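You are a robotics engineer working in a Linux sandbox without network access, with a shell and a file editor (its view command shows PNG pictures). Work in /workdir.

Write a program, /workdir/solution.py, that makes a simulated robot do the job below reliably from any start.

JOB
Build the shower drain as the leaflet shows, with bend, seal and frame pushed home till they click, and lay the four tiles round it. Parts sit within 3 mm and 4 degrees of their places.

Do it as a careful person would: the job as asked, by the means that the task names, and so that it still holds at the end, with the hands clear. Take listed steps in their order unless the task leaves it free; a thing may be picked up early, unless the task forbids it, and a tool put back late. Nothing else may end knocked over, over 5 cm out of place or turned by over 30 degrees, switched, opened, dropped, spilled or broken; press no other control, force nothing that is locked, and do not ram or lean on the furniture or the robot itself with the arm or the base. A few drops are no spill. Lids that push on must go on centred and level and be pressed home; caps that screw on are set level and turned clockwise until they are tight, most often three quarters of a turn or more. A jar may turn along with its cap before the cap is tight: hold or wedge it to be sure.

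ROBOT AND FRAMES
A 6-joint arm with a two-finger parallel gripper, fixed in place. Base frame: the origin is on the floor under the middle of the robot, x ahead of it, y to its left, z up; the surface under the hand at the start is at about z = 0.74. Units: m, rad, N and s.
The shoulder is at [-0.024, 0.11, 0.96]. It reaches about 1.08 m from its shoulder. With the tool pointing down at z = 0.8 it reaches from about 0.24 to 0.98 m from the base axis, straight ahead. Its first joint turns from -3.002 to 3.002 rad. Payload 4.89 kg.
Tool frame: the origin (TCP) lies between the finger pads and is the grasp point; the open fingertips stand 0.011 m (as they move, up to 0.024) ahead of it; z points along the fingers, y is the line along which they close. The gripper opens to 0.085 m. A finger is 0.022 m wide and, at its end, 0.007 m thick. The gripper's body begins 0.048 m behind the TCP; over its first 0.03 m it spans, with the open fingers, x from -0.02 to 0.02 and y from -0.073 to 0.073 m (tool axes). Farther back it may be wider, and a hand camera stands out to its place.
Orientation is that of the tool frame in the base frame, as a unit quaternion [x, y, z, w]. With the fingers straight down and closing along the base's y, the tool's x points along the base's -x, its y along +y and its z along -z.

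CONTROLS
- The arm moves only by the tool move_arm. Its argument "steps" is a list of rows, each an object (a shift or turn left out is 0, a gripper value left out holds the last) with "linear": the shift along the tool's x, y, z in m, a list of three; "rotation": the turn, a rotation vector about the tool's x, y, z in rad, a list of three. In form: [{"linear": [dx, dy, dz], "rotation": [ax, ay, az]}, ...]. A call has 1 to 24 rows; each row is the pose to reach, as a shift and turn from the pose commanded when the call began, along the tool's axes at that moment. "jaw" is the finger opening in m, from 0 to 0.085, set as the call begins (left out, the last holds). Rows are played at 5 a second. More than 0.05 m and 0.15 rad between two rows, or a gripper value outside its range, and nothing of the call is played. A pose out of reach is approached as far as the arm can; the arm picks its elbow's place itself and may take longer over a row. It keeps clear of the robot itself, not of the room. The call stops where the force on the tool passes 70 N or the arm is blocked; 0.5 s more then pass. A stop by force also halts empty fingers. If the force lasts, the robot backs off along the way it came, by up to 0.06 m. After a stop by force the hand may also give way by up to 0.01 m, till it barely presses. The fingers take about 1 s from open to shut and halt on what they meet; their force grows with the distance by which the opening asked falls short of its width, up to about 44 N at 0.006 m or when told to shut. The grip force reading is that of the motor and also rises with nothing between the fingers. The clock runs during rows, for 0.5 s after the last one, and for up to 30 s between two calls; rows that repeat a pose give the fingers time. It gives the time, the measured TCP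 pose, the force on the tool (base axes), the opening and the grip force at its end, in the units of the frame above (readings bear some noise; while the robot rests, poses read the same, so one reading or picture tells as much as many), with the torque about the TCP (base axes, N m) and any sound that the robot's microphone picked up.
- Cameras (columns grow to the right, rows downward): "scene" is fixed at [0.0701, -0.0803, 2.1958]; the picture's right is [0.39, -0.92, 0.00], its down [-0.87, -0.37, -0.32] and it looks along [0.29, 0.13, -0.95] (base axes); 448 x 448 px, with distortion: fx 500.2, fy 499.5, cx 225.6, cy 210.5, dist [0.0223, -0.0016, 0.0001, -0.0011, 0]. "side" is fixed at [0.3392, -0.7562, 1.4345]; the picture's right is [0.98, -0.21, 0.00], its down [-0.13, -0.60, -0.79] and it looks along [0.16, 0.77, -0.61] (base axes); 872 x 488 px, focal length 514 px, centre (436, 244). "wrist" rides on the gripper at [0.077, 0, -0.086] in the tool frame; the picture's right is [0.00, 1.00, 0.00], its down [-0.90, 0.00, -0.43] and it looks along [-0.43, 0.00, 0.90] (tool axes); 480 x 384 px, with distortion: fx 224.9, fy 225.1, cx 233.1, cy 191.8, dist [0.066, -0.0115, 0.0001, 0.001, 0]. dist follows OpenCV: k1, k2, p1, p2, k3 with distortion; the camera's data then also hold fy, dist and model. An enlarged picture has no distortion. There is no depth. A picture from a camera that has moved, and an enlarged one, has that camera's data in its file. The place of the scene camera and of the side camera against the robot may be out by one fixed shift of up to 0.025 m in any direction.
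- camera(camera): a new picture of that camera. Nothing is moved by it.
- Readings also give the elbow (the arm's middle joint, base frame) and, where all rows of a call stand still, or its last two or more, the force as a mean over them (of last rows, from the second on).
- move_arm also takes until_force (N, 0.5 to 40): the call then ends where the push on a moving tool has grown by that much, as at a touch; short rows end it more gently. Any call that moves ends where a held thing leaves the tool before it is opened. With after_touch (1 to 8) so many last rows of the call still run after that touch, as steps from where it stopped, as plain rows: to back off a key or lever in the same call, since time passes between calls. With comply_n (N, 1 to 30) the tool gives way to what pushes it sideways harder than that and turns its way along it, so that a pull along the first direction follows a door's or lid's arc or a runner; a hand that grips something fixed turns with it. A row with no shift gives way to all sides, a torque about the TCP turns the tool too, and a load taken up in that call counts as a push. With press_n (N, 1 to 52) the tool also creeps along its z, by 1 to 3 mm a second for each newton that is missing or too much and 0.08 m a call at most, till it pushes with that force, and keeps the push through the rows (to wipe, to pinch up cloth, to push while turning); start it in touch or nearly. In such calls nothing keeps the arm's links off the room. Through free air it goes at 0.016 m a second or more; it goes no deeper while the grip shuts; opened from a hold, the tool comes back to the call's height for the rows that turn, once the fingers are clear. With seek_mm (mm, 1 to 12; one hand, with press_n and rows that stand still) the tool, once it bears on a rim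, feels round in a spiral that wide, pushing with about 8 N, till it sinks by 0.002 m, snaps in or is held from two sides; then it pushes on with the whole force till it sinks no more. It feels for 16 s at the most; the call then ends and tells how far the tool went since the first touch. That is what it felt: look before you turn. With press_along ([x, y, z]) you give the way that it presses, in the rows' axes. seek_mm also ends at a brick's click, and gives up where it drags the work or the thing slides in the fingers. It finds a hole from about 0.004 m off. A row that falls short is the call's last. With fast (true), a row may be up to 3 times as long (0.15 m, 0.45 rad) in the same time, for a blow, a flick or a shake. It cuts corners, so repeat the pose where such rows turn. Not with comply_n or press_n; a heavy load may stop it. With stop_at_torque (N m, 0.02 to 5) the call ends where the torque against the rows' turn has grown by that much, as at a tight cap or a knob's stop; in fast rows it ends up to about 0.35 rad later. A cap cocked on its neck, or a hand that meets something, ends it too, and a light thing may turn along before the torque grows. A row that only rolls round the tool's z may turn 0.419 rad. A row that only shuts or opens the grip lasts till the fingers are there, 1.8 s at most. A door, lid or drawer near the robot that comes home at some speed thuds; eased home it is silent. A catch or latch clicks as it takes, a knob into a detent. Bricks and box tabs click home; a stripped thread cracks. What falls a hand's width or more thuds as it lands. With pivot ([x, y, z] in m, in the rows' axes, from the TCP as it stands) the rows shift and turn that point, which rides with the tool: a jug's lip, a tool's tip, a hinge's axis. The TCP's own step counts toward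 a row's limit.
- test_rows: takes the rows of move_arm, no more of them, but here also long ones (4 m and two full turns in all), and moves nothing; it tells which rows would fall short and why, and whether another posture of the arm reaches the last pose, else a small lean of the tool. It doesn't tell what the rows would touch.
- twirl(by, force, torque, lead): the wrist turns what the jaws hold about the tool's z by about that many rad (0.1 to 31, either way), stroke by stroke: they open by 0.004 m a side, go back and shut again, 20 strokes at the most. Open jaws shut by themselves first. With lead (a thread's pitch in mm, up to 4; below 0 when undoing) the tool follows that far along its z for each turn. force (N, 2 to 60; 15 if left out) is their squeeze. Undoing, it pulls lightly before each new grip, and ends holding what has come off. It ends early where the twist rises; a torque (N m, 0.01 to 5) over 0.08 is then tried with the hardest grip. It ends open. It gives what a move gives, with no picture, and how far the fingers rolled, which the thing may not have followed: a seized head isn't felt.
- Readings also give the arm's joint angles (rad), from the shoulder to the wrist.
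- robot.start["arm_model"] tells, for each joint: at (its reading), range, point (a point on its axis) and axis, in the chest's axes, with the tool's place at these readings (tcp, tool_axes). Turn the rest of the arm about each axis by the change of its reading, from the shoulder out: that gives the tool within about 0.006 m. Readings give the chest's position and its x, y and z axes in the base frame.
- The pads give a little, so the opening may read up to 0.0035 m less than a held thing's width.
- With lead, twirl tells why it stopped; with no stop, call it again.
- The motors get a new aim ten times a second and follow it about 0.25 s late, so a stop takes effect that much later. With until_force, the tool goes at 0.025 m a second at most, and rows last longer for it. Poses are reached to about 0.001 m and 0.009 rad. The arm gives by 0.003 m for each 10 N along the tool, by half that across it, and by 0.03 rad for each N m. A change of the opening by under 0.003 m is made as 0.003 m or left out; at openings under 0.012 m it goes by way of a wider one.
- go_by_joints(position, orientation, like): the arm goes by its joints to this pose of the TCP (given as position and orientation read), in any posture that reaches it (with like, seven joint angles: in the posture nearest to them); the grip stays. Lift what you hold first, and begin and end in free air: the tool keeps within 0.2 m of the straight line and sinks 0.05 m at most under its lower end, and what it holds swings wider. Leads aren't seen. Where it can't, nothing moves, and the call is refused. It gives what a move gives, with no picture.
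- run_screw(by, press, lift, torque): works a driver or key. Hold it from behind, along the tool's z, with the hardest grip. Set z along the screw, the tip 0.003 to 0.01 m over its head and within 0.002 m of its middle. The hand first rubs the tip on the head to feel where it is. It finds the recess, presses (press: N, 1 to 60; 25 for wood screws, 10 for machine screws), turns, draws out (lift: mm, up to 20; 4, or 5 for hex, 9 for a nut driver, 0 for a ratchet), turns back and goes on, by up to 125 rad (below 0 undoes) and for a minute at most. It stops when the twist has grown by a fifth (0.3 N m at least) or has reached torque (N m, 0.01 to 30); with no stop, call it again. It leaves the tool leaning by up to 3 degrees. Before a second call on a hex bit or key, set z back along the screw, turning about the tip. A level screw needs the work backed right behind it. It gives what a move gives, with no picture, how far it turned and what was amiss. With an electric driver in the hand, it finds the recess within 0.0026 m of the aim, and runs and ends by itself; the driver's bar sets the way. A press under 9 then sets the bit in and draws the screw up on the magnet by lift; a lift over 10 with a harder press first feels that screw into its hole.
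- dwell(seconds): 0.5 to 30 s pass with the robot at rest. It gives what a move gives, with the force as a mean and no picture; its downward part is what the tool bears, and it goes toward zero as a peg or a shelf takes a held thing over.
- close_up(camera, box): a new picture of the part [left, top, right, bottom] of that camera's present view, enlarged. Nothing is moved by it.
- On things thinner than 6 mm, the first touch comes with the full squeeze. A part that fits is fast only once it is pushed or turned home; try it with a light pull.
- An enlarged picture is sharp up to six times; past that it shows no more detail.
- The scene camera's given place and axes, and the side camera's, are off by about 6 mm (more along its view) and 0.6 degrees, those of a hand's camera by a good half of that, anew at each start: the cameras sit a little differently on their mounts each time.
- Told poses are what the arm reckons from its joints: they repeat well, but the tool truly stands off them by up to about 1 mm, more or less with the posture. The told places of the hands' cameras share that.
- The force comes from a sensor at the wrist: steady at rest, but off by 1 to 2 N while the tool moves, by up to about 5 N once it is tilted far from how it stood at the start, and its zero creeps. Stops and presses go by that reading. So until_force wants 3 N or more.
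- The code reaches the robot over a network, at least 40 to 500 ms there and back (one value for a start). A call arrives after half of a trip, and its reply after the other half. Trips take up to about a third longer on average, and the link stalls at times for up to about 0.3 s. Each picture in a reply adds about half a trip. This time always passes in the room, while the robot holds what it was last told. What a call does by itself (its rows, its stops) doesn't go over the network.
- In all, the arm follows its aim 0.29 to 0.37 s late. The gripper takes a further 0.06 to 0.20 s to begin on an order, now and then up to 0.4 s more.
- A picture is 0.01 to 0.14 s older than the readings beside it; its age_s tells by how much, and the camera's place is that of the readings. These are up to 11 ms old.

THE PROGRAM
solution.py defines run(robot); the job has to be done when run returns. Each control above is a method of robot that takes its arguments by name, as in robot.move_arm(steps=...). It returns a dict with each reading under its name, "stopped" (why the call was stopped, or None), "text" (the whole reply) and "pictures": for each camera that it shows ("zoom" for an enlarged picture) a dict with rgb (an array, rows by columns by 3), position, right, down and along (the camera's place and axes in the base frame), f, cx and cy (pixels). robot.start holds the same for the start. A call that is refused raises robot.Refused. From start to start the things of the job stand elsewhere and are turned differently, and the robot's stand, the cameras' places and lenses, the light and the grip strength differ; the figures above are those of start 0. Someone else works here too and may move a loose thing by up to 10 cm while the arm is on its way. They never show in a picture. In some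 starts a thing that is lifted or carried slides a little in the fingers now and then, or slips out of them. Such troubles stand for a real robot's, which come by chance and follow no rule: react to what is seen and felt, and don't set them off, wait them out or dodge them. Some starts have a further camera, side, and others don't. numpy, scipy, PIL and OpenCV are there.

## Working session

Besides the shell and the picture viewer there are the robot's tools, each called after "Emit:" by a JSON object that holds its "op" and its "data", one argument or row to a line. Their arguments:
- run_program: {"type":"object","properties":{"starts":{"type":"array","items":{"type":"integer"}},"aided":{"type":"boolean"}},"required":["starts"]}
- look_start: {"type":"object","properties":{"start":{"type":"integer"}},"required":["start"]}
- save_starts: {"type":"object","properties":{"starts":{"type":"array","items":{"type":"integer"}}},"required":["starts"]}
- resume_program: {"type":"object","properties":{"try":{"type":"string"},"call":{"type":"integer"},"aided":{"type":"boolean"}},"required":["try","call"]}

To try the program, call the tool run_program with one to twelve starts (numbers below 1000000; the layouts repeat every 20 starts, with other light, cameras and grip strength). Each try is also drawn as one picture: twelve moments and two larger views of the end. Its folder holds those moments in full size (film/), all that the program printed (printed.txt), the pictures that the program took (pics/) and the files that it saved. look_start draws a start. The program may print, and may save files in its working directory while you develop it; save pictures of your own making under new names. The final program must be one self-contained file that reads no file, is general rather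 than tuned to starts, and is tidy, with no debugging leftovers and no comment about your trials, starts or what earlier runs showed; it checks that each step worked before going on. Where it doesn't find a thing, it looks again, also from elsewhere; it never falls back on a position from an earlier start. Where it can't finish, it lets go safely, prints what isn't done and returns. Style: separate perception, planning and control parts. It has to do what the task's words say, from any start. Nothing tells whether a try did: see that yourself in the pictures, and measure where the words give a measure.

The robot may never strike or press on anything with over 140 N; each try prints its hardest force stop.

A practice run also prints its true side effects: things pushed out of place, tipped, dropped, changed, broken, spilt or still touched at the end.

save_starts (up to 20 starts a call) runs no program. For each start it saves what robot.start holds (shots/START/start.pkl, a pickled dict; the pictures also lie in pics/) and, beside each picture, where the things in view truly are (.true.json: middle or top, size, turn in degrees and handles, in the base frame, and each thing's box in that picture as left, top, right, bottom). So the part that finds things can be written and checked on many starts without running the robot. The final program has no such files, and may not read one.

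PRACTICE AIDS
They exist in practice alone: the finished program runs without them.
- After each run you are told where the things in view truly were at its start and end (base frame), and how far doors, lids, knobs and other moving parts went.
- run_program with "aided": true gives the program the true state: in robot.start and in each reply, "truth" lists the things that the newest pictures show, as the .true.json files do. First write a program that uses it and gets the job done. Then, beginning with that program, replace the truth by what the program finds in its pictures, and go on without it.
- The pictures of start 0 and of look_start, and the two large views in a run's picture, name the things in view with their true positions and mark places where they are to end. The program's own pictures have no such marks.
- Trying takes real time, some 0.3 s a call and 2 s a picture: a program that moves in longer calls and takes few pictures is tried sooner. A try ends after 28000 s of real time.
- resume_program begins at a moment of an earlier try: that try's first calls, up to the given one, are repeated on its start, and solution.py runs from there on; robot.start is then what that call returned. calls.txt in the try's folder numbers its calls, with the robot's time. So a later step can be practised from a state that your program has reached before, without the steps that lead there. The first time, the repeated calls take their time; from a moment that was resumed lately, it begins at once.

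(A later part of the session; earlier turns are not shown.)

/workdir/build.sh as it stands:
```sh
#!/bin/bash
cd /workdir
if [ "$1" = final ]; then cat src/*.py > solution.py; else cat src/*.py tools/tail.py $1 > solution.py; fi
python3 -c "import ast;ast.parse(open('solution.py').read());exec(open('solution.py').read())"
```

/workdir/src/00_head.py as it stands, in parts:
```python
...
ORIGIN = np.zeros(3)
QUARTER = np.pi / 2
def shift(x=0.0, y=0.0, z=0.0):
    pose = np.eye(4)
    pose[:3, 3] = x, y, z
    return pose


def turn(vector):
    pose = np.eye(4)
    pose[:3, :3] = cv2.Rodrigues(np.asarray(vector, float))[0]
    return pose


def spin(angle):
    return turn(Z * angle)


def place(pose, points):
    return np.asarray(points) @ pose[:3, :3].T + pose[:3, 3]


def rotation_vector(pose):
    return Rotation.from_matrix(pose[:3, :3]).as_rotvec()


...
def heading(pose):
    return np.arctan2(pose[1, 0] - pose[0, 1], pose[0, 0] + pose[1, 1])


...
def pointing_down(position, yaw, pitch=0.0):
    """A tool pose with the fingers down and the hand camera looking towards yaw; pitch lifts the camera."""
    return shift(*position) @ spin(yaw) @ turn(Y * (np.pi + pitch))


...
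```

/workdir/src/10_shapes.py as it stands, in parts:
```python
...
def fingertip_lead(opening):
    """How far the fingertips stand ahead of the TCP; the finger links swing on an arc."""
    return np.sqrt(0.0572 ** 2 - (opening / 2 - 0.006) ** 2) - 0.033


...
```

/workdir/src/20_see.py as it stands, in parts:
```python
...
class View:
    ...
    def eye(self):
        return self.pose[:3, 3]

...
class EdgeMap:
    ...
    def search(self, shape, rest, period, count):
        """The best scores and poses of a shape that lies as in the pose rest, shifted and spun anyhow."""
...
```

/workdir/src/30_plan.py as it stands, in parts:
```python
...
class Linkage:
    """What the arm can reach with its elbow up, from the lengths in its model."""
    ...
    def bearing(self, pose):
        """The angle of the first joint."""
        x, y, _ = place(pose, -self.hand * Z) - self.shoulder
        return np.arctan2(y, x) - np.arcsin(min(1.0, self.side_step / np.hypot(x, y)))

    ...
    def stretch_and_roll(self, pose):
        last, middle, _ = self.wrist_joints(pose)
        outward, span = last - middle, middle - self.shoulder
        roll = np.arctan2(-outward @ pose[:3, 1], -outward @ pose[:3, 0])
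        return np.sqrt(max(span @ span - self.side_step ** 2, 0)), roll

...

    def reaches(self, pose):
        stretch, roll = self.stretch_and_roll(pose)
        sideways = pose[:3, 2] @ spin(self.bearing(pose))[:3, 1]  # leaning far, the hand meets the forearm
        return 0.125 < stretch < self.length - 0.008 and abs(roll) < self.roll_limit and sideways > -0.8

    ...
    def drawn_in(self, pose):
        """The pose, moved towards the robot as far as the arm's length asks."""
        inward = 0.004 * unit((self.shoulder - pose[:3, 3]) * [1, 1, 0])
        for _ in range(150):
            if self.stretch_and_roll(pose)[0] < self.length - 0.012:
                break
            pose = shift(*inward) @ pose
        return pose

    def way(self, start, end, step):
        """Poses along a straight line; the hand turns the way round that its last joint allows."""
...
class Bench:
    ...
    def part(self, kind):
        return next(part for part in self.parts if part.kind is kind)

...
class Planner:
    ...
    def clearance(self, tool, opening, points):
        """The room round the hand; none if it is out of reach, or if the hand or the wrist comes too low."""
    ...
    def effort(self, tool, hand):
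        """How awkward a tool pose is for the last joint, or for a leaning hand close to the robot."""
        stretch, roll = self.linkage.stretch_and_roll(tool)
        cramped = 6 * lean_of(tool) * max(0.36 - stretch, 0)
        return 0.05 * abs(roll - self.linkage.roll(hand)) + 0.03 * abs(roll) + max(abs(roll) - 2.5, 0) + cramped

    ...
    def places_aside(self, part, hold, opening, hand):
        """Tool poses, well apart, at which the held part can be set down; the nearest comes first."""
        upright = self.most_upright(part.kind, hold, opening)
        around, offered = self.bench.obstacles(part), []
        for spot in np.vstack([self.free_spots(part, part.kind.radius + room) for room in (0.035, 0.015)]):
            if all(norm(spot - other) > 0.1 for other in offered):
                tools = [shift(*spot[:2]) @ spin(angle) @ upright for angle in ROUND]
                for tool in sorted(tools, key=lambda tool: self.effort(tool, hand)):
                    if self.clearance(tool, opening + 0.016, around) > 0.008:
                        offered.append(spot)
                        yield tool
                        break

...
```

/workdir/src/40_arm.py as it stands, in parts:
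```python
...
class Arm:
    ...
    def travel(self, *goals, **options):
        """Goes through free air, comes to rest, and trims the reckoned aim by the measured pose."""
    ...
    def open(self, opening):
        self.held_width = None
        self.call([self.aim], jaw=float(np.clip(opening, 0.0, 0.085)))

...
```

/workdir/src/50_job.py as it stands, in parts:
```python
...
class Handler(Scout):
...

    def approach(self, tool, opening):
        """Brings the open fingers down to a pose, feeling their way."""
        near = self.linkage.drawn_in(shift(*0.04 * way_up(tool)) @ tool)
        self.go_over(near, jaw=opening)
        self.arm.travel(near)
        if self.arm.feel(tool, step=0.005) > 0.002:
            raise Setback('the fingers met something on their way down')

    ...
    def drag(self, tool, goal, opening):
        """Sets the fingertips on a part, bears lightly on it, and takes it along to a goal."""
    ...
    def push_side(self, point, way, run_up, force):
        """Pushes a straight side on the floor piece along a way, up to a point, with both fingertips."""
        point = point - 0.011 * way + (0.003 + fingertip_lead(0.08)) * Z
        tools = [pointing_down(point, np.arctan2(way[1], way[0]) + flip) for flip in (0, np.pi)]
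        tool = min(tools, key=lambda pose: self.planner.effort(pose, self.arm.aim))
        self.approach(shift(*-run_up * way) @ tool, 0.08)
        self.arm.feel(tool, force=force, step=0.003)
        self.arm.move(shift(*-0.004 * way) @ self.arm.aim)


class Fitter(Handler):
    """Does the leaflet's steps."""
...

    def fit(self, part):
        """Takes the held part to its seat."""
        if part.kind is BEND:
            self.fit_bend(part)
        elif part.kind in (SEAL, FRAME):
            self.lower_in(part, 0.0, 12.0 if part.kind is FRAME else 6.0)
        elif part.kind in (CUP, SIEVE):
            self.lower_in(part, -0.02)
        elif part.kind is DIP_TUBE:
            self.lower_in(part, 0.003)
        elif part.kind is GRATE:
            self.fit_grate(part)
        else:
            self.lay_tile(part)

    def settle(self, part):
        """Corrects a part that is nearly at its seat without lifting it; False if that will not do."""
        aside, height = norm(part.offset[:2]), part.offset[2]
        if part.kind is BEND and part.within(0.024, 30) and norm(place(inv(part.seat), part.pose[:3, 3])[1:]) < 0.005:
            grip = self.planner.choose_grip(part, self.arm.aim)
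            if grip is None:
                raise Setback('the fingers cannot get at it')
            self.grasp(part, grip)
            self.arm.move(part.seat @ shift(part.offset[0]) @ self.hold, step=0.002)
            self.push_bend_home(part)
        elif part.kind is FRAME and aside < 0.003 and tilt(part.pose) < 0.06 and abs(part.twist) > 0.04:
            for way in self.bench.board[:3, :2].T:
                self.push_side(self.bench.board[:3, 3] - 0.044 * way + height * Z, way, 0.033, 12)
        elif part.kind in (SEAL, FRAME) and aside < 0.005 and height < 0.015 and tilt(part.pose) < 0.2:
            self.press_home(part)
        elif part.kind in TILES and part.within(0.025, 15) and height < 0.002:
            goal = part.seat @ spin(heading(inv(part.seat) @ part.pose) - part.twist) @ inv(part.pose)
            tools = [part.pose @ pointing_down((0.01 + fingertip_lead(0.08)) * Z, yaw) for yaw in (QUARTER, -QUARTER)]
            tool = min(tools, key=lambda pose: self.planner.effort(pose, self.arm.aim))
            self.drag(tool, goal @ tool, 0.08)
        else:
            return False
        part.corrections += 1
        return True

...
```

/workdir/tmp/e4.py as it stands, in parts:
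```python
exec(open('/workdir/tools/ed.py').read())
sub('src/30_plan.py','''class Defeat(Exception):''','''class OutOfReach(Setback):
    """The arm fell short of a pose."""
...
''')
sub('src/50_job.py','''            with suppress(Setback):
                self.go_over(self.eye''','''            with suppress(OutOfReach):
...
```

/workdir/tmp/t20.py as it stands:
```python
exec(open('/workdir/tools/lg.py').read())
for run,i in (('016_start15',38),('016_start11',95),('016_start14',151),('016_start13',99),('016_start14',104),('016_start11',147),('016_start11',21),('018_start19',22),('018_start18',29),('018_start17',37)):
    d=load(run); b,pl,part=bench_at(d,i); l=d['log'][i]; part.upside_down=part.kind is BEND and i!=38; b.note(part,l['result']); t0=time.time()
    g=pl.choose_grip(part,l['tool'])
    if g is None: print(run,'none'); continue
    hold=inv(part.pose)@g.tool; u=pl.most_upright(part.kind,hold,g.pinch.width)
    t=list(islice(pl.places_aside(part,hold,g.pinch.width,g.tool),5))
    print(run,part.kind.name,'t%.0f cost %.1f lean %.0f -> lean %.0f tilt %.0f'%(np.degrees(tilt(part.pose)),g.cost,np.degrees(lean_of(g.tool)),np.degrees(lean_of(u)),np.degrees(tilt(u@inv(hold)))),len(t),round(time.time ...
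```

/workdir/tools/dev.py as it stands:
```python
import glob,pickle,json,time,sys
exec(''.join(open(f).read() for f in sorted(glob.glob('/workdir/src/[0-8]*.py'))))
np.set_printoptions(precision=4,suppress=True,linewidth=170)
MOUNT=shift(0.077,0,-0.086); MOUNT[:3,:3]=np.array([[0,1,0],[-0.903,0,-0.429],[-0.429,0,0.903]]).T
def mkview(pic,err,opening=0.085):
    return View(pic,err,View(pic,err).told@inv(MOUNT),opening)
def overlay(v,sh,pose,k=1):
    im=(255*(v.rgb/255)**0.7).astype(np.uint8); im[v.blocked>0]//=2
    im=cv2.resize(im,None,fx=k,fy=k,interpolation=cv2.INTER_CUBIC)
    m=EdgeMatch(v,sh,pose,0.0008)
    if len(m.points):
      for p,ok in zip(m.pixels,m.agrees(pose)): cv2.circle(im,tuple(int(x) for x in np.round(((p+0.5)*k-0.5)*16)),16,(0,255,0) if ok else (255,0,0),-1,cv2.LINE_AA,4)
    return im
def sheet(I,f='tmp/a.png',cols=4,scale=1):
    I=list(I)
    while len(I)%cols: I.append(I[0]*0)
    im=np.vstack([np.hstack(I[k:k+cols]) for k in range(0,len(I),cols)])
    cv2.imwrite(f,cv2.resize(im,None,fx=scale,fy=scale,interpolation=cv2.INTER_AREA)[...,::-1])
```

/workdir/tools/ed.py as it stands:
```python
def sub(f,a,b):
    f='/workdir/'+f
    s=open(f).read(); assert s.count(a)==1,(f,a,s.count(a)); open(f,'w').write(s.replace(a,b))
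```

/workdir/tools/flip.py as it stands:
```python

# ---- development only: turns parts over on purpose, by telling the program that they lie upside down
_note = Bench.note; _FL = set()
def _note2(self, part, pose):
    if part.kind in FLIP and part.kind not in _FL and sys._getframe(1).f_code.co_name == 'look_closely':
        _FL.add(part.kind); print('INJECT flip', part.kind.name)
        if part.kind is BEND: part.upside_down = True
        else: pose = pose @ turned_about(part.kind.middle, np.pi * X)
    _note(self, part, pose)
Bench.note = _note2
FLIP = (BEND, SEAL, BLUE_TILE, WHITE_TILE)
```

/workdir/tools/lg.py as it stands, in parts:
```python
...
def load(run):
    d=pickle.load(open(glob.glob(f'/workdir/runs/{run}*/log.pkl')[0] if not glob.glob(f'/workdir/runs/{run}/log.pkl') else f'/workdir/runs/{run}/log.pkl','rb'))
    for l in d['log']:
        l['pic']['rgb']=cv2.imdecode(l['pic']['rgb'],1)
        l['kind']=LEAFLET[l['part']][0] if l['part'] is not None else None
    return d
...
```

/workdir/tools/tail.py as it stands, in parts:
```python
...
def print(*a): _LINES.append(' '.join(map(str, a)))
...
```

```bash
cd /workdir; python3 tools/odd.py 020_start17 | cut -c1-140 | head -34; python3 tools/odd.py 020_start18 020_start19 | grep -v " spot .* 0\.[89]\| measure .* 0\.[789]. (\|NOFIT\|set_aside\|INJECT" | cut -c1-130
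```

```text
== 020_start17
INJECT flip bend
#64 p22 grasp bend NOFIT cost 8.11 lean 68 roll -0.28 w50.5
#71 p22 set_aside bend (396.3 566.3 765.7 h14.7 t0.0) True
#78 p25 spot bend 0.87 (384.8 573.4 773.8 h8.7 t57.7) T108
#82 p27 measure bend 0.84 (384.6 573.4 774.3 h8.8 t57.9) T108
#91 p28 check_hold bend moved [-1.5 0.4 0.1] [-0.6 -0. -0.3] [0.73, 0.71, 0.65]
#95 p29 check_hold bend moved [0. 0.2 0. ] [-0.2 -0. 0.1] [0.76, 0.72, 0.7]
#98 push_bend_home [0.6298, -0.107, 0.785] F[-1.0, -49.3, -2.9] w49.7/46
#100 push_bend_home [0.6302, -0.1056, 0.7849] F[-0.5, -52.1, -6.1] w49.7/45
bend: it did not click
#111 p30 look_closely bend NONE [0.31, 0.25, 0.15]
#115 p32 measure bend NONE T90
#121 p35 spot bend 0.89 (309.3 -391.7 765.8 h-135.6 t0.0) T90
#125 p37 measure bend 0.89 (309.3 -391.7 765.6 h-135.5 t0.0) T90
#130 p37 grasp bend NOFIT cost 8.31 lean 60 roll 0.18 w50.0
SHORT #137 [0.2214, -0.4393, 0.8055] [-1.946, 0.55, 0.0, 2.059, 1.684, 0.752, -2.637] row 5 (row 5: the arm would meet the robot's body; sho
bend: the arm fell short
SHORT #138 [0.2216, -0.4392, 0.8055] [-1.944, 0.55, 0.0, 2.058, 1.684, 0.752, -2.635] row 1 (row 1: the arm would meet the robot's body; sho
SHORT #140 [0.2216, -0.4392, 0.8055] [-1.944, 0.55, 0.0, 2.058, 1.684, 0.752, -2.635] row 1 (row 1: the arm would meet the robot's body; sho
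#141 p39 measure bend NONE T90
SHORT #142 [0.2216, -0.4392, 0.8055] [-1.944, 0.55, 0.0, 2.058, 1.684, 0.752, -2.635] row 1 (row 1: the arm would meet the robot's body; sho
SHORT #144 [0.2216, -0.4392, 0.8055] [-1.944, 0.55, 0.0, 2.058, 1.684, 0.752, -2.635] row 1 (row 1: the arm would meet the robot's body; sho
SHORT #146 [0.2216, -0.4392, 0.8055] [-1.944, 0.55, 0.0, 2.058, 1.684, 0.752, -2.635] row 1 (row 1: the arm would meet the robot's body; sho
#147 p42 spot bend NONE T90
SHORT #148 [0.2216, -0.4392, 0.8055] [-1.944, 0.55, 0.0, 2.058, 1.684, 0.752, -2.635] row 1 (row 1: the arm would meet the robot's body; sho
SHORT #150 [0.2216, -0.4392, 0.8055] [-1.944, 0.55, 0.0, 2.058, 1.684, 0.752, -2.635] row 1 (row 1: the arm would meet the robot's body; sho
SHORT #152 [0.2216, -0.4392, 0.8055] [-1.944, 0.55, 0.0, 2.058, 1.684, 0.752, -2.635] row 1 (row 1: the arm would meet the robot's body; sho
#153 p45 spot bend 0.55 (279.2 -412.3 765.3 h-165.9 t10.0) T90
SHORT #154 [0.2216, -0.4392, 0.8055] [-1.944, 0.55, 0.0, 2.058, 1.684, 0.752, -2.635] row 1 (row 1: the arm would meet the robot's body; sho
SHORT #156 [0.2216, -0.4392, 0.8055] [-1.944, 0.55, 0.0, 2.058, 1.684, 0.752, -2.635] row 1 (row 1: the arm would meet the robot's body; sho
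SHORT #158 [0.2216, -0.4392, 0.8055] [-1.944, 0.55, 0.0, 2.058, 1.684, 0.752, -2.635] row 1 (row 1: the arm would meet the robot's body; sho
#159 p48 spot bend NONE T90
SHORT #160 [0.2216, -0.4392, 0.8055] [-1.944, 0.55, 0.0, 2.058, 1.684, 0.752, -2.635] row 1 (row 1: the arm would meet the robot's body; sho
== 020_start18
#81 push_bend_home [0.7315, -0.1599, 0.7851] F[1.1, -51.1, -3.1] w49.7/44
#83 push_bend_home [0.7312, -0.1582, 0.786] F[-1.5, -53.6, -0.6] w49.7/44
bend: it did not click
#237 p56 grasp frame raised fits cost 0.59 lean 0 roll 0.64 w35.6
frame: the fingers met something on their way down
#240 p57 look_closely frame NONE [0.31, 0.03]
#244 p59 measure frame NONE T0
      touches 3
#432 p99 measure blue tile 0.89 OFF [-1.7 0. -0.2] tw-0.1 t0.0 T0 0
#439 drag [0.8086, -0.0457, 0.856] F[0.1, 0.1, 0.2] w80.3/0 row 1: the held thing left the tool
#440 p99 drag [0. 1.7]
real 1382 s cpu 312 s
== 020_start19
#109 push_bend_home [0.7797, -0.1093, 0.7843] F[4.1, -50.6, -2.7] w49.5/50
#111 push_bend_home [0.7798, -0.1083, 0.7847] F[-0.1, -52.1, -2.4] w49.5/51
bend: it did not click
#155 p37 check_hold bend moved [0.7 0.6 0. ] [-0.3 0. 0.3] [0.73, 0.73, 0.66]
#159 p38 check_hold bend moved [ 0.2 -0.1 0. ] [-0.3 -0. 0.1] [0.75, 0.74, 0.71]
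#298 p66 measure trap cup 0.92 OFF [-0.3 0.8 -0.2] tw0.0 t2.4 T2
#413 p90 check_hold blue tile moved [ 0.1 -0.6 2.1] [0.2 0.8 0.1] [1.0, 0.94, 0.84]
#427 p92 measure blue tile 0.95 OFF [ 2.2 -0.4 -0.1] tw-0.3 t1.1 T0 0
#436 p92 drag [-0.3 -2.5]
#441 p94 measure blue tile 0.82 OFF [-2.4 -0.7 0.1] tw-0.1 t0.0 T0 0
#448 drag [0.8585, 0.0049, 0.8562] F[-0.1, -0.6, 0.1] w81.3/0 row 1: the held thing left the tool
#449 p94 drag [-0.7 2.4]
#454 p96 measure blue tile 0.85 OFF [-1.6 -0.9 -0.1] tw-0.2 t0.0 T0 0
#463 go_over [0.8242, 0.4677, 0.8883] F[-0.3, -0.6, -0.4] w18.5/1 thud row 3: the held thing left the tool
#552 travel [0.7449, -0.0645, 0.8891] F[-1.1, -0.2, 0.2] w18.7/1 row 15: the held thing left the tool
#610 p128 measure white tile 0.74 OFF [-0.6 -1.4 0. ] tw0.0 t0.0 T0 0
#622 p134 measure blue tile 0.96 OFF [-1.4 -0.6 0.1] tw0.3 t0.0 T0 0
#634 p140 measure white tile 0.74 OFF [-0.8 -1.3 0. ] tw-0.0 t0.0 T0 0
real 1557 s cpu 397 s
```

```bash
cd /workdir && ls runs/020_start17/film | tail -5; python3 -c "
import cv2
im=cv2.imread('runs/020_start17/film.png'); print(im.shape); h=im.shape[0]; cv2.imwrite('tmp/a.png',cv2.resize(im[int(h*0.55):],None,fx=0.75,fy=0.75,interpolation=cv2.INTER_AREA))"
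```

```text
07_584s.png
08_729s.png
09_1115s.png
10_1319s.png
11_1523s.png
(1000, 1280, 3)
```

View /workdir/tmp/a.png

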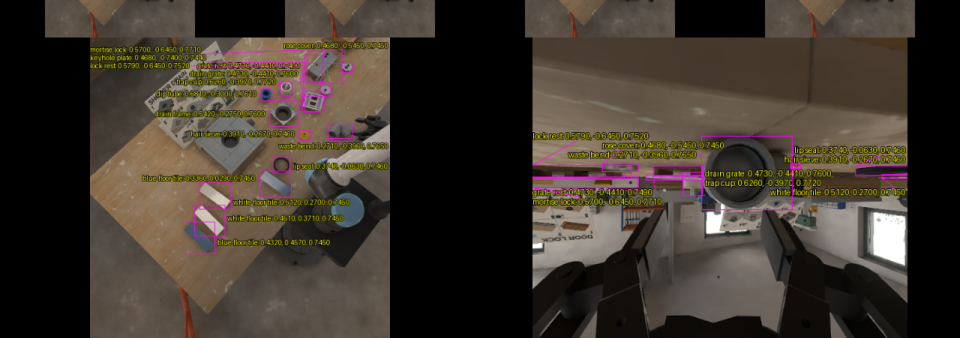

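```bash
cd /workdir && cat > tmp/m.py <<'E'
exec(open('/workdir/tools/lg.py').read())
import re
out=pickle.load(open('runs/019_start19/reach.pkl','rb')); L=Linkage(pickle.load(open('runs/018_start19/log.pkl','rb'))['start'])
f=lambda P:[L.stretch_and_roll(P)[0],L.bearing(P),norm(place(P,-L.hand*Z)[:2]-L.shoulder[:2])]
np.set_printoptions(precision=2)
B=np.array([f(W[int(re.search(r'\(row (\d+)',t)[1])-1]) for P,W,t in out if 'body' in t]); B=B[np.argsort(B[:,1])]; print(B.T)
ok=np.array([f(P) for P,W,t in out if 'fall short:' not in t]); o=ok[np.argsort(ok[:,1])]; print(o[:8].T,o[-4:].T); print(np.sort(ok[:,0])[:10])
for p in ((0.336,0.029,0.76),(0.30,0,0.76),(0.336,0.029,0.885),(0.33,-0.3,0.76),(0.3,-0.5,0.76)): print(p,f(pointing_down(p,0)))
E
python3 tmp/m.py
```

```text
[[ 0.26  0.23  0.2   0.34  0.17  0.24  0.19  0.23  0.15  0.17  0.1   0.15  0.13  0.15  0.13  0.21  0.13  0.25  0.15  0.27  0.22  0.2   0.15  0.14  0.14  0.23  0.14
   0.14  0.15  0.28  0.14  0.15  0.13  0.11  0.14  0.11  0.14  0.14  0.23  0.14  0.28]
 [-2.26 -2.12 -2.07 -2.01 -2.01 -1.98 -1.97 -1.88 -1.83 -1.68 -1.28 -1.27 -1.24 -1.22 -1.13 -1.12 -1.12 -1.11 -0.95 -0.86 -0.79 -0.69 -0.69 -0.68 -0.56 -0.56 -0.55
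  -0.5  -0.49 -0.28 -0.28 -0.12 -0.07 -0.05 -0.02  0.07  0.28  0.48  0.58  0.59  0.68]
 [ 0.16  0.29  0.15  0.35  0.19  0.26  0.28  0.23  0.22  0.16  0.18  0.27  0.26  0.17  0.23  0.24  0.26  0.29  0.27  0.22  0.18  0.18  0.28  0.24  0.21  0.23  0.25
   0.26  0.25  0.38  0.27  0.26  0.27  0.23  0.23  0.23  0.27  0.27  0.27  0.27  0.31]]
[[ 0.21  0.38  0.33  0.25  0.25  0.17  0.35  0.33]
 [-2.1  -1.87 -1.78 -1.77 -1.76 -1.72 -1.69 -1.68]
 [ 0.26  0.4   0.38  0.3   0.27  0.23  0.43  0.39]] [[0.35 0.38 0.44 0.41]
 [1.05 1.05 1.06 1.1 ]
 [0.43 0.5  0.52 0.48]]
[0.15 0.15 0.16 0.16 0.16 0.16 0.16 0.17 0.17 0.17]
(0.336, 0.029, 0.76) [np.float64(0.14916539077860916), np.float64(-0.3986300392344186), np.float64(0.27762928519880603)]
(0.3, 0, 0.76) [np.float64(0.10773282854363372), np.float64(-0.5916198777823406), np.float64(0.24010002082465542)]
(0.336, 0.029, 0.885) [np.float64(0.21993727243497227), np.float64(-0.3986300392344186), np.float64(0.27762928519880603)]
(0.33, -0.3, 0.76) [np.float64(0.28381171028669966), np.float64(-1.1760350639994102), np.float64(0.4036013131792313)]
(0.3, -0.5, 0.76) [np.float64(0.440125076431927), np.float64(-1.3670578272141791), np.float64(0.5545701218060706)]
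```

```bash
cd /workdir; cat > tmp/x3.py <<'E'
def build(self):
    arm=self.arm; STATE['job']=self; L=self.linkage
    arm.travel(pointing_down((0.5,0,1.0),0))
    def ok(P):
        W=L.way(arm.aim,P,0.1); W=W[::-1][::1+len(W)//10][::-1]
        rows=[inv(arm.aim)@p for p in W]
        return 'fall short:' not in self.eye.robot.r.test_rows(steps=[{'linear': row[:3, 3].tolist(), 'rotation': rotation_vector(row).tolist()} for row in rows])['text']
    for z,lean,yaw,az in list(product((0.755,0.83,0.9,1.0),(0,),(0,1.5,-2.3),(0,)))+list(product((0.755,0.9),(0.3,0.6,-0.3),(0,-1.8),(0,)))+[(0.755,0,0,0.8),(0.755,0,-0.8,-0.8),(0.9,0,-0.8,-0.8),(1.05,0,-0.8,-0.8)]:
        P=lambda r:shift(r*np.cos(az),r*np.sin(az),z)@turn(lean*Y)@pointing_down(ORIGIN,yaw)
        lo,hi=0.16,0.5
        for _ in range(7):
            m=(lo+hi)/2
            if ok(P(m)): hi=m
            else: lo=m
        _print(z,lean,yaw,az,'r %.3f stretch %.3f bearing %.2f'%(hi,L.stretch_and_roll(P(hi))[0],L.bearing(P(hi))))
Fitter.build=build
E
bash build.sh tmp/x3.py
```

```text
(no output)
```

Emit:
{"op": "run_program", "data": {
  "starts": [17],
  "aided": true
}}

```text
start 17: the program ran to its end; ended at 40 s after 198 calls; force stops 0; side effects: none; picture: runs/021_start17/film.png
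truly, at the start (base frame, m): trap cup middle [0.626, -0.397, 0.772], turned 31.0 degrees; dip tube middle [0.708, -0.162, 0.761], turned -4.0 degrees; hair sieve middle [0.391, -0.267, 0.746], turned -118.0 degrees; drain grate middle [0.473, -0.441, 0.76], turned -66.0 degrees; blue floor tile middle [0.432, 0.457, 0.745], turned 180.0 degrees; white floor tile middle [0.512, 0.27, 0.745], turned 6.0 degrees; blue floor tile middle [0.336, 0.029, 0.745], turned -174.0 degrees; white floor tile middle [0.451, 0.371, 0.745], turned -2.0 degrees; waste bend middle [0.503, 0.572, 0.765], turned 35.0 degrees; lip seal middle [0.374, -0.063, 0.746], turned -2.0 degrees; drain frame middle [0.542, -0.275, 0.76], turned 175.0 degrees; grate rest middle [0.473, -0.441, 0.749], turned -66.0 degrees; rose cover middle [0.468, -0.545, 0.745], turned -90.0 degrees
truly, at the end (base frame, m): trap cup middle [0.626, -0.397, 0.772], turned 31.0 degrees; dip tube middle [0.708, -0.162, 0.761], turned -4.0 degrees; hair sieve middle [0.391, -0.267, 0.746], turned -118.0 degrees; drain grate middle [0.473, -0.441, 0.76], turned -66.0 degrees; blue floor tile middle [0.432, 0.457, 0.745], turned 180.0 degrees; white floor tile middle [0.512, 0.27, 0.745], turned 6.0 degrees; blue floor tile middle [0.336, 0.029, 0.745], turned -174.0 degrees; white floor tile middle [0.451, 0.371, 0.745], turned -2.0 degrees; waste bend middle [0.503, 0.572, 0.765], turned 35.0 degrees; lip seal middle [0.374, -0.063, 0.746], turned -2.0 degrees; drain frame middle [0.542, -0.275, 0.76], turned 175.0 degrees; shower drain leaflet middle [0.884, -0.011, 0.873], turned -91.0 degrees
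0.755 0 0 0 r 0.335 stretch 0.145 bearing -0.51
0.755 0 1.5 0 r 0.335 stretch 0.145 bearing -0.51
0.755 0 -2.3 0 r 0.335 stretch 0.145 bearing -0.51
0.83 0 0 0 r 0.301 stretch 0.150 bearing -0.59
0.83 0 1.5 0 r 0.301 stretch 0.150 bearing -0.59
0.83 0 -2.3 0 r 0.301 stretch 0.150 bearing -0.59
0.9 0 0 0 r 0.250 stretch 0.185 bearing -0.78
0.9 0 1.5 0 r 0.256 stretch 0.187 bearing -0.75
0.9 0 -2.3 0 r 0.269 stretch 0.192 bearing -0.70
1.0 0 0 0 r 0.240 stretch 0.283 bearing -0.84
1.0 0 1.5 0 r 0.240 stretch 0.283 bearing -0.84
1.0 0 -2.3 0 r 0.248 stretch 0.284 bearing -0.79
0.755 0.3 0 0 r 0.261 stretch 0.150 bearing -0.51
0.755 0.3 -1.8 0 r 0.261 stretch 0.150 bearing -0.51
0.755 0.6 0 0 r 0.189 stretch 0.151 bearing -0.53
0.755 0.6 -1.8 0 r 0.210 stretch 0.175 bearing -0.49
0.755 -0.3 0 0 r 0.412 stretch 0.150 bearing -0.50
0.755 -0.3 -1.8 0 r 0.415 stretch 0.153 bearing -0.49
0.9 0.3 0 0 r 0.218 stretch 0.215 bearing -0.62
0.9 0.3 -1.8 0 r 0.218 stretch 0.215 bearing -0.62
0.9 0.6 0 0 r 0.189 stretch 0.239 bearing -0.53
0.9 0.6 -1.8 0 r 0.189 stretch 0.239 bearing -0.53
0.9 -0.3 0 0 r 0.319 stretch 0.154 bearing -0.79
0.9 -0.3 -1.8 0 r 0.322 stretch 0.154 bearing -0.78
0.755 0 0 0.8 r 0.314 stretch 0.146 bearing 0.45
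0.755 0 -0.8 -0.8 r 0.317 stretch 0.148 bearing -1.46
0.9 0 -0.8 -0.8 r 0.240 stretch 0.189 bearing -1.74
1.05 0 -0.8 -0.8 r 0.192 stretch 0.333 bearing -2.11
Not done: all steps
```

```bash
cd /workdir && cat > tmp/e6.py <<'E'
exec(open('/workdir/tools/ed.py').read())
sub('src/30_plan.py','''    def reaches(self, pose):
''','''    def cramped(self, pose):
        """Whether the arm would come up against the robot's body."""
        return self.stretch_and_roll(pose)[0] < 0.156 or self.bearing(pose) < -1.62 or norm(pose[:2, 3]) < 0.23

    def reaches(self, pose):
''')
sub('src/30_plan.py',"return 0.125 < stretch < self.length - 0.008 and abs(roll) < self.roll_limit and sideways > -0.8",
"return (stretch < self.length - 0.008 and abs(roll) < self.roll_limit and sideways > -0.8\n                and not self.cramped(pose))")
sub('src/30_plan.py','''        """The pose, moved towards the robot as far as the arm's length asks."""''','''        """The pose, moved towards the robot as far as the arm's length asks, or else clear of its body."""''')
sub('src/30_plan.py','''            if self.stretch_and_roll(pose)[0] < self.length - 0.012:
                break
            pose = shift(*inward) @ pose
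''','''            if self.stretch_and_roll(pose)[0] > self.length - 0.012:
                pose = shift(*inward) @ pose
            elif self.cramped(pose):
                pose = shift(0.004) @ pose
            else:
                break
''')
sub('src/30_plan.py',"                    if self.clearance(tool, opening + 0.016, around) > 0.008:\n","                    way_back = self.linkage.reaches(tool @ shift(z=-0.1))\n                    if way_back and self.clearance(tool, opening + 0.016, around) > 0.008:\n")
E
python3 tmp/e6.py && bash build.sh tools/flip.py && python3 tmp/t20.py; grep -n "p9[0-6] \|bear\|#43[0-9] \|#44[0-9] " runs/020_start19/log.txt | cut -c1-230 | head -20
```

```text
016_start15 bend t79 cost 2.6 lean 40 -> lean 48 tilt 0 5 1
016_start11 seal t180 cost 9.4 lean 60 -> lean 57 tilt 63 5 4
016_start14 blue tile t180 cost 9.0 lean 52 -> lean 68 tilt 60 5 1
016_start13 frame t178 cost 8.0 lean 66 -> lean 60 tilt 52 5 2
016_start14 dip tube t180 cost 8.6 lean 52 -> lean 68 tilt 60 5 3
016_start11 trap cup t86 cost 2.1 lean 38 -> lean 48 tilt 0 5 1
016_start11 bend t180 cost 8.3 lean 60 -> lean 66 tilt 54 5 2
018_start19 bend t180 cost 8.5 lean 52 -> lean 68 tilt 60 5 2
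018_start18 bend t180 cost 9.1 lean 52 -> lean 68 tilt 60 5 2
018_start17 bend t180 cost 8.5 lean 52 -> lean 68 tilt 60 5 2
100: 930.4 #413 p90 check_hold blue tile moved [ 0.1 -0.6  2.1] [0.2 0.8 0.1] [1.0, 0.94, 0.84] w50.0 [ 0.8739 -0.0053  0.8694] [([0.837, 0.476, 0.745], 179.0, 0), ([0.873, -0.006, 0.87], 90.0, 0)]
102: 954.2 #427 p92 measure blue tile 0.95 OFF [ 2.2 -0.4 -0.1] tw-0.3 t1.1 [0.95, 0.9, 0.83] [([0.837, 0.476, 0.745], 179.0, 0), ([0.859, 0.002, 0.827], 90.0, 0)]
103: 964.0   #430 feel [0.8592, 0.0036, 0.8456] F[-0.9, -0.8, 1.2] w80.5/0  row 13: touch
104:       bear 9.3
105: 972.8 #436 p92 drag   [-0.3 -2.5]
106: 978.0 #441 p94 measure blue tile 0.82 OFF [-2.4 -0.7  0.1] tw-0.1 t0.0 [0.9, 0.9, 0.89] [([0.837, 0.476, 0.745], 179.0, 0), ([0.859, -0.002, 0.827], 90.0, 0)]
107: 991.7   #444 feel [0.859, -0.0013, 0.8446] F[-0.5, -0.4, 1.0] w80.5/0  row 13: touch
108:       bear 8.5
109: 998.0   #448 drag [0.8585, 0.0049, 0.8562] F[-0.1, -0.6, 0.1] w81.3/0  row 1: the held thing left the tool
110: 999.1 #449 p94 drag   [-0.7  2.4]
111:1004.3 #454 p96 measure blue tile 0.85 OFF [-1.6 -0.9 -0.1] tw-0.2 t0.0 [0.94, 0.93, 0.86] [([0.837, 0.476, 0.745], 179.0, 0), ([0.859, -0.001, 0.827], 90.0, 0)]
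```

```bash
cd /workdir && cat > tmp/e7.py <<'E'
exec(open('/workdir/tools/ed.py').read())
sub('src/50_job.py','''            goal = part.seat @ spin(heading(inv(part.seat) @ part.pose) - part.twist) @ inv(part.pose)
            tools = [part.pose @ pointing_down((0.01 + fingertip_lead(0.08)) * Z, yaw) for yaw in (QUARTER, -QUARTER)]
            tool = min(tools, key=lambda pose: self.planner.effort(pose, self.arm.aim))
            self.drag(tool, goal @ tool, 0.08)
''','''            self.nudge_tile(part)
''')
sub('src/50_job.py','''    def fit(self, part):''','''    def nudge_tile(self, part):
        """Drags a tile onto its place, with the fingers turned so that they are stiff along most of the way."""
        along, across, _ = np.abs(part.offset)
        opening, yaw = (0.03, 0) if along > max(across, 0.05 * abs(part.twist)) else (0.08, QUARTER)
        tool = self.handier(part.pose @ pointing_down((0.01 + fingertip_lead(opening)) * Z, yaw))
        goal = part.seat @ spin(heading(inv(part.seat) @ part.pose) - part.twist)
        self.drag(tool, goal @ inv(part.pose) @ tool, opening)
        part.pose = goal

    def fit(self, part):''')
sub('src/50_job.py','''        tools = [pointing_down(point, np.arctan2(way[1], way[0]) + flip) for flip in (0, np.pi)]
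        tool = min(tools, key=lambda pose: self.planner.effort(pose, self.arm.aim))
''','''        tool = self.handier(pointing_down(point, np.arctan2(way[1], way[0])))
''')
sub('src/50_job.py','''    def approach(self, tool, opening):''','''    def handier(self, tool):
        """The pose or its twin with the fingers swapped, whichever suits the arm better."""
        return min(tool, tool @ spin(np.pi), key=lambda pose: self.planner.effort(pose, self.arm.aim))

    def approach(self, tool, opening):''')
E
python3 tmp/e7.py; cat > tmp/x4.py <<'E'
_lay = Fitter.lay_tile
def _lay2(self, part):
    rng = np.random.default_rng(int(abs(self.arm.aim[0,3])*1e7)); seat = part.seat
    part.seat = seat @ shift(rng.uniform(-0.0035, 0.0025), rng.choice([0,-0.002]))
    try: _lay(self, part)
    finally: part.seat = seat
Fitter.lay_tile = _lay2
E
bash build.sh tmp/x4.py
```

```text
(no output)
```

Emit:
{"op": "run_program", "data": {
  "starts": [6,11,12,13,14,15,16,17],
  "aided": true
}}

```text
start 6: the program ran to its end; ended at 1060 s after 483 calls; force stops 0; side effects: none; picture: runs/022_start6/film.png
truly, at the start (base frame, m): trap cup middle [0.686, -0.251, 0.772], turned 55.0 degrees; dip tube middle [0.706, -0.476, 0.761], turned -140.0 degrees; hair sieve middle [0.782, -0.282, 0.746], turned -168.0 degrees; drain grate middle [0.553, -0.475, 0.76], turned -116.0 degrees; blue floor tile middle [0.642, 0.402, 0.745], turned 4.0 degrees; white floor tile middle [0.713, 0.17, 0.745], turned -180.0 degrees; blue floor tile middle [0.481, 0.107, 0.745], turned 19.0 degrees; white floor tile middle [0.572, 0.301, 0.745], turned -3.0 degrees; waste bend middle [0.559, 0.525, 0.765], turned 16.0 degrees; lip seal middle [0.458, -0.023, 0.746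], turned -137.0 degrees; drain frame middle [0.458, -0.247, 0.76], turned 164.0 degrees
truly, at the end (base frame, m): trap cup middle [0.73, -0.023, 0.793], turned 67.0 degrees; dip tube middle [0.73, -0.023, 0.792], turned -97.0 degrees; hair sieve middle [0.73, -0.023, 0.819], turned -152.0 degrees; drain grate middle [0.731, -0.024, 0.83], turned -93.0 degrees; blue floor tile middle [0.809, -0.05, 0.827], turned -91.0 degrees; white floor tile middle [0.704, -0.102, 0.827], turned 180.0 degrees; blue floor tile middle [0.65, 0.003, 0.827], turned 90.0 degrees; white floor tile middle [0.756, 0.056, 0.827], turned 0.0 degrees; waste bend middle [0.747, -0.199, 0.776], turned -172.0 degrees; lip seal middle [0.73, -0.023, 0.816], turned -130.0 degrees; drain frame middle [0.73, -0.023, 0.812], turned 177.0 degrees; shower drain leaflet middle [0.988, -0.056, 0.873], turned -97.0 degrees
truly, parts that move: panel lift winch crank turns from 0 (shut) to 4320 (open) degrees: -0 at the start, -0 to -0 on the way, -0 at the end
The drain is built and the tiles are laid.

start 11: the program ran to its end; ended at 711 s after 347 calls; force stops 0; side effects: none; picture: runs/022_start11/film.png
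truly, at the start (base frame, m): trap cup middle [0.538, -0.34, 0.772], turned -35.0 degrees; dip tube middle [0.827, -0.398, 0.761], turned -118.0 degrees; hair sieve middle [0.777, -0.294, 0.746], turned 119.0 degrees; drain grate middle [0.671, -0.432, 0.76], turned -91.0 degrees; blue floor tile middle [0.667, 0.443, 0.745], turned 4.0 degrees; white floor tile middle [0.692, 0.269, 0.745], turned 177.0 degrees; blue floor tile middle [0.478, 0.174, 0.745], turned -136.0 degrees; white floor tile middle [0.61, 0.357, 0.745], turned -2.0 degrees; waste bend middle [0.511, 0.502, 0.765], turned 31.0 degrees; lip seal middle [0.638, -0.22, 0.746], turned -65.0 degrees; drain frame middle [0.509, -0.039, 0.76], turned -169.0 degrees; grate rest middle [0.671, -0.432, 0.749], turned -91.0 degrees; rose cover middle [0.568, -0.545, 0.745], turned -90.0 degrees
truly, at the end (base frame, m): trap cup middle [0.73, 0.027, 0.792], turned -2.0 degrees; dip tube middle [0.73, 0.027, 0.792], turned -86.0 degrees; hair sieve middle [0.73, 0.027, 0.819], turned 149.0 degrees; drain grate middle [0.731, 0.026, 0.83], turned -89.0 degrees; blue floor tile middle [0.652, 0.053, 0.827], turned -90.0 degrees; white floor tile middle [0.703, -0.052, 0.827], turned -180.0 degrees; blue floor tile middle [0.808, 0.001, 0.827], turned -90.0 degrees; white floor tile middle [0.756, 0.105, 0.827], turned 0.0 degrees; waste bend middle [0.747, -0.149, 0.776], turned 179.0 degrees; lip seal middle [0.73, 0.027, 0.816], turned -46.0 degrees; drain frame middle [0.73, 0.027, 0.812], turned -179.0 degrees; shower drain leaflet middle [0.983, -0.097, 0.873], turned -93.0 degrees
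truly, parts that move: panel lift winch crank turns from 0 (shut) to 4320 (open) degrees: -0 at the start, -0 to -0 on the way, -0 at the end
The drain is built and the tiles are laid.

start 12: the program ran to its end; ended at 831 s after 415 calls; force stops 0; side effects: none; picture: runs/022_start12/film.png
truly, at the start (base frame, m): trap cup middle [0.661, -0.324, 0.772], turned -6.0 degrees; dip tube middle [0.709, -0.42, 0.761], turned -46.0 degrees; hair sieve middle [0.641, -0.226, 0.746], turned -4.0 degrees; drain grate middle [0.555, -0.452, 0.76], turned -88.0 degrees; blue floor tile middle [0.745, 0.342, 0.745], turned 89.0 degrees; white floor tile middle [0.573, 0.293, 0.745], turned 28.0 degrees; blue floor tile middle [0.418, 0.125, 0.745], turned 176.0 degrees; white floor tile middle [0.594, 0.159, 0.745], turned -161.0 degrees; waste bend middle [0.642, 0.5, 0.765], turned 68.0 degrees; lip seal middle [0.42, -0.122, 0.746], turned -3.0 degrees; drain frame middle [0.535, -0.335, 0.76], turned -90.0 degrees; grate rest middle [0.555, -0.452, 0.749], turned -88.0 degrees; rose cover middle [0.518, -0.595, 0.745], turned -90.0 degrees
truly, at the end (base frame, m): trap cup middle [0.681, -0.022, 0.792], turned 20.0 degrees; dip tube middle [0.681, -0.022, 0.792], turned -11.0 degrees; hair sieve middle [0.68, -0.022, 0.819], turned 14.0 degrees; drain grate middle [0.681, -0.023, 0.829], turned -90.0 degrees; blue floor tile middle [0.602, 0.005, 0.827], turned 90.0 degrees; white floor tile middle [0.655, -0.101, 0.827], turned 0.0 degrees; blue floor tile middle [0.759, -0.05, 0.827], turned 90.0 degrees; white floor tile middle [0.708, 0.055, 0.827], turned -180.0 degrees; waste bend middle [0.698, -0.199, 0.776], turned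 171.0 degrees; lip seal middle [0.68, -0.023, 0.816], turned 13.0 degrees; drain frame middle [0.681, -0.023, 0.812], turned 0.0 degrees; shower drain leaflet middle [0.951, -0.039, 0.873], turned -93.0 degrees
truly, parts that move: panel lift winch crank turns from 0 (shut) to 4320 (open) degrees: -0 at the start, -0 to -0 on the way, -0 at the end
The drain is built and the tiles are laid.

start 13: the program ran to its end; ended at 763 s after 412 calls; force stops 0; side effects: none; picture: runs/022_start13/film.png
truly, at the start (base frame, m): trap cup middle [0.854, -0.286, 0.772], turned 97.0 degrees; dip tube middle [0.746, -0.509, 0.761], turned 67.0 degrees; hair sieve middle [0.753, -0.223, 0.746], turned -155.0 degrees; drain grate middle [0.499, -0.337, 0.76], turned -107.0 degrees; blue floor tile middle [0.64, 0.357, 0.745], turned -8.0 degrees; white floor tile middle [0.657, 0.25, 0.745], turned 6.0 degrees; blue floor tile middle [0.523, 0.09, 0.745], turned -29.0 degrees; white floor tile middle [0.812, 0.276, 0.745], turned -105.0 degrees; waste bend middle [0.659, 0.486, 0.765], turned 28.0 degrees; lip seal middle [0.55, -0.032, 0.746], turned -97.0 degrees; drain frame middle [0.507, -0.167, 0.76], turned -57.0 degrees
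truly, at the end (base frame, m): trap cup middle [0.78, -0.023, 0.793], turned 112.0 degrees; dip tube middle [0.78, -0.023, 0.792], turned 98.0 degrees; hair sieve middle [0.781, -0.023, 0.819], turned -131.0 degrees; drain grate middle [0.781, -0.023, 0.83], turned -91.0 degrees; blue floor tile middle [0.858, -0.05, 0.827], turned -90.0 degrees; white floor tile middle [0.754, -0.101, 0.827], turned 0.0 degrees; blue floor tile middle [0.702, 0.003, 0.827], turned -90.0 degrees; white floor tile middle [0.806, 0.056, 0.827], turned 0.0 degrees; waste bend middle [0.798, -0.199, 0.776], turned 3.0 degrees; lip seal middle [0.78, -0.023, 0.816], turned -88.0 degrees; drain frame middle [0.78, -0.023, 0.812], turned -1.0 degrees; shower drain leaflet middle [1.045, 0.005, 0.873], turned -92.0 degrees
The drain is built and the tiles are laid.

start 14: the program ran to its end; ended at 840 s after 402 calls; force stops 0; side effects: none; picture: runs/022_start14/film.png
truly, at the start (base frame, m): trap cup middle [0.678, -0.33, 0.772], turned 97.0 degrees; dip tube middle [0.367, -0.263, 0.761], turned -82.0 degrees; hair sieve middle [0.746, -0.228, 0.746], turned -92.0 degrees; drain grate middle [0.496, -0.476, 0.76], turned -75.0 degrees; blue floor tile middle [0.361, 0.362, 0.745], turned -123.0 degrees; white floor tile middle [0.494, 0.227, 0.745], turned 11.0 degrees; blue floor tile middle [0.374, 0.113, 0.745], turned -8.0 degrees; white floor tile middle [0.633, 0.199, 0.745], turned -95.0 degrees; waste bend middle [0.545, 0.441, 0.765], turned 81.0 degrees; lip seal middle [0.419, -0.009, 0.746], turned -1.0 degrees; drain frame middle [0.535, -0.277, 0.76], turned -21.0 degrees
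truly, at the end (base frame, m): trap cup middle [0.63, -0.022, 0.793], turned 129.0 degrees; dip tube middle [0.63, -0.023, 0.792], turned -35.0 degrees; hair sieve middle [0.63, -0.023, 0.819], turned -77.0 degrees; drain grate middle [0.63, -0.024, 0.83], turned -90.0 degrees; blue floor tile middle [0.709, -0.051, 0.827], turned 90.0 degrees; white floor tile middle [0.604, -0.101, 0.827], turned 0.0 degrees; blue floor tile middle [0.55, 0.004, 0.827], turned -92.0 degrees; white floor tile middle [0.658, 0.055, 0.827], turned 180.0 degrees; waste bend middle [0.647, -0.199, 0.776], turned 7.0 degrees; lip seal middle [0.63, -0.023, 0.816], turned 1.0 degrees; drain frame middle [0.63, -0.023, 0.812], turned 0.0 degrees; shower drain leaflet middle [0.898, 0.102, 0.873], turned -88.0 degrees
The drain is built and the tiles are laid.

start 15: the program ran to its end; ended at 932 s after 453 calls; force stops 0; side effects: none; picture: runs/022_start15/film.png
truly, at the start (base frame, m): trap cup middle [0.606, -0.334, 0.772], turned -7.0 degrees; dip tube middle [0.824, -0.448, 0.761], turned -172.0 degrees; hair sieve middle [0.81, -0.293, 0.746], turned -84.0 degrees; drain grate middle [0.608, -0.444, 0.76], turned -103.0 degrees; blue floor tile middle [0.491, 0.403, 0.745], turned -177.0 degrees; white floor tile middle [0.728, 0.173, 0.745], turned 23.0 degrees; blue floor tile middle [0.52, 0.199, 0.745], turned -19.0 degrees; white floor tile middle [0.613, 0.311, 0.745], turned -18.0 degrees; waste bend middle [0.643, 0.497, 0.765], turned 39.0 degrees; lip seal middle [0.493, -0.232, 0.746], turned 65.0 degrees; drain frame middle [0.47, -0.026, 0.76], turned 127.0 degrees; grate rest middle [0.608, -0.444, 0.749], turned -103.0 degrees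; rose cover middle [0.568, -0.595, 0.745], turned -90.0 degrees
truly, at the end (base frame, m): trap cup middle [0.73, -0.022, 0.793], turned 24.0 degrees; dip tube middle [0.73, -0.023, 0.792], turned -143.0 degrees; hair sieve middle [0.731, -0.023, 0.819], turned -69.0 degrees; drain grate middle [0.731, -0.023, 0.83], turned -89.0 degrees; blue floor tile middle [0.651, 0.002, 0.827], turned 91.0 degrees; white floor tile middle [0.757, 0.055, 0.827], turned 0.0 degrees; blue floor tile middle [0.81, -0.049, 0.827], turned -89.0 degrees; white floor tile middle [0.703, -0.101, 0.827], turned 0.0 degrees; waste bend middle [0.748, -0.199, 0.776], turned 164.0 degrees; lip seal middle [0.73, -0.023, 0.816], turned 97.0 degrees; drain frame middle [0.73, -0.023, 0.812], turned -179.0 degrees; shower drain leaflet middle [0.986, 0.006, 0.873], turned -88.0 degrees
The drain is built and the tiles are laid.

start 16: the program ran to its end; ended at 819 s after 399 calls; force stops 0; side effects: none; picture: runs/022_start16/film.png
truly, at the start (base frame, m): trap cup middle [0.818, -0.128, 0.772], turned -6.0 degrees; dip tube middle [0.664, -0.248, 0.761], turned -172.0 degrees; hair sieve middle [0.408, -0.267, 0.746], turned 61.0 degrees; drain grate middle [0.606, -0.379, 0.76], turned -111.0 degrees; blue floor tile middle [0.527, 0.494, 0.745], turned -2.0 degrees; white floor tile middle [0.621, 0.284, 0.745], turned 24.0 degrees; blue floor tile middle [0.502, 0.127, 0.745], turned -129.0 degrees; white floor tile middle [0.563, 0.399, 0.745], turned -177.0 degrees; waste bend middle [0.736, 0.549, 0.765], turned 40.0 degrees; lip seal middle [0.505, -0.078, 0.746], turned 52.0 degrees; drain frame middle [0.659, -0.129, 0.76], turned -91.0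 degrees
truly, at the end (base frame, m): trap cup middle [0.73, 0.078, 0.793], turned 10.0 degrees; dip tube middle [0.729, 0.077, 0.792], turned -135.0 degrees; hair sieve middle [0.73, 0.077, 0.819], turned 106.0 degrees; drain grate middle [0.731, 0.077, 0.83], turned -92.0 degrees; blue floor tile middle [0.809, 0.049, 0.827], turned -90.0 degrees; white floor tile middle [0.704, -0.002, 0.827], turned 0.0 degrees; blue floor tile middle [0.652, 0.104, 0.827], turned -91.0 degrees; white floor tile middle [0.757, 0.156, 0.827], turned 180.0 degrees; waste bend middle [0.748, -0.099, 0.776], turned -32.0 degrees; lip seal middle [0.73, 0.077, 0.816], turned 70.0 degrees; drain frame middle [0.73, 0.077, 0.812], turned -92.0 degrees; shower drain leaflet middle [0.993, 0.089, 0.873], turned -86.0 degrees
truly, parts that move: panel lift winch crank turns from 0 (shut) to 4320 (open) degrees: -0 at the start, -0 to -0 on the way, -0 at the end
The drain is built and the tiles are laid.

start 17: the program ran to its end; ended at 745 s after 407 calls; force stops 0; side effects: none; picture: runs/022_start17/film.png
truly, at the start (base frame, m): trap cup middle [0.626, -0.397, 0.772], turned 31.0 degrees; dip tube middle [0.708, -0.162, 0.761], turned -4.0 degrees; hair sieve middle [0.391, -0.267, 0.746], turned -118.0 degrees; drain grate middle [0.473, -0.441, 0.76], turned -66.0 degrees; blue floor tile middle [0.432, 0.457, 0.745], turned 180.0 degrees; white floor tile middle [0.512, 0.27, 0.745], turned 6.0 degrees; blue floor tile middle [0.336, 0.029, 0.745], turned -174.0 degrees; white floor tile middle [0.451, 0.371, 0.745], turned -2.0 degrees; waste bend middle [0.503, 0.572, 0.765], turned 35.0 degrees; lip seal middle [0.374, -0.063,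 0.746], turned -2.0 degrees; drain frame middle [0.542, -0.275, 0.76], turned 175.0 degrees; grate rest middle [0.473, -0.441, 0.749], turned -66.0 degrees; rose cover middle [0.468, -0.545, 0.745], turned -90.0 degrees
truly, at the end (base frame, m): trap cup middle [0.63, 0.027, 0.792], turned 59.0 degrees; dip tube middle [0.63, 0.027, 0.792], turned 13.0 degrees; hair sieve middle [0.63, 0.027, 0.819], turned -73.0 degrees; drain grate middle [0.631, 0.027, 0.83], turned -90.0 degrees; blue floor tile middle [0.709, -0.001, 0.827], turned 90.0 degrees; white floor tile middle [0.656, 0.105, 0.827], turned 0.0 degrees; blue floor tile middle [0.551, 0.055, 0.827], turned -89.0 degrees; white floor tile middle [0.603, -0.051, 0.827], turned 0.0 degrees; waste bend middle [0.648, -0.149, 0.776], turned 32.0 degrees; lip seal middle [0.63, 0.027, 0.816], turned 13.0 degrees; drain frame middle [0.63, 0.027, 0.812], turned 180.0 degrees; shower drain leaflet middle [0.884, -0.011, 0.873], turned -91.0 degrees
truly, parts that move: panel lift winch crank turns from 0 (shut) to 4320 (open) degrees: -0 at the start, -0 to -0 on the way, -0 at the end
The drain is built and the tiles are laid.
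```

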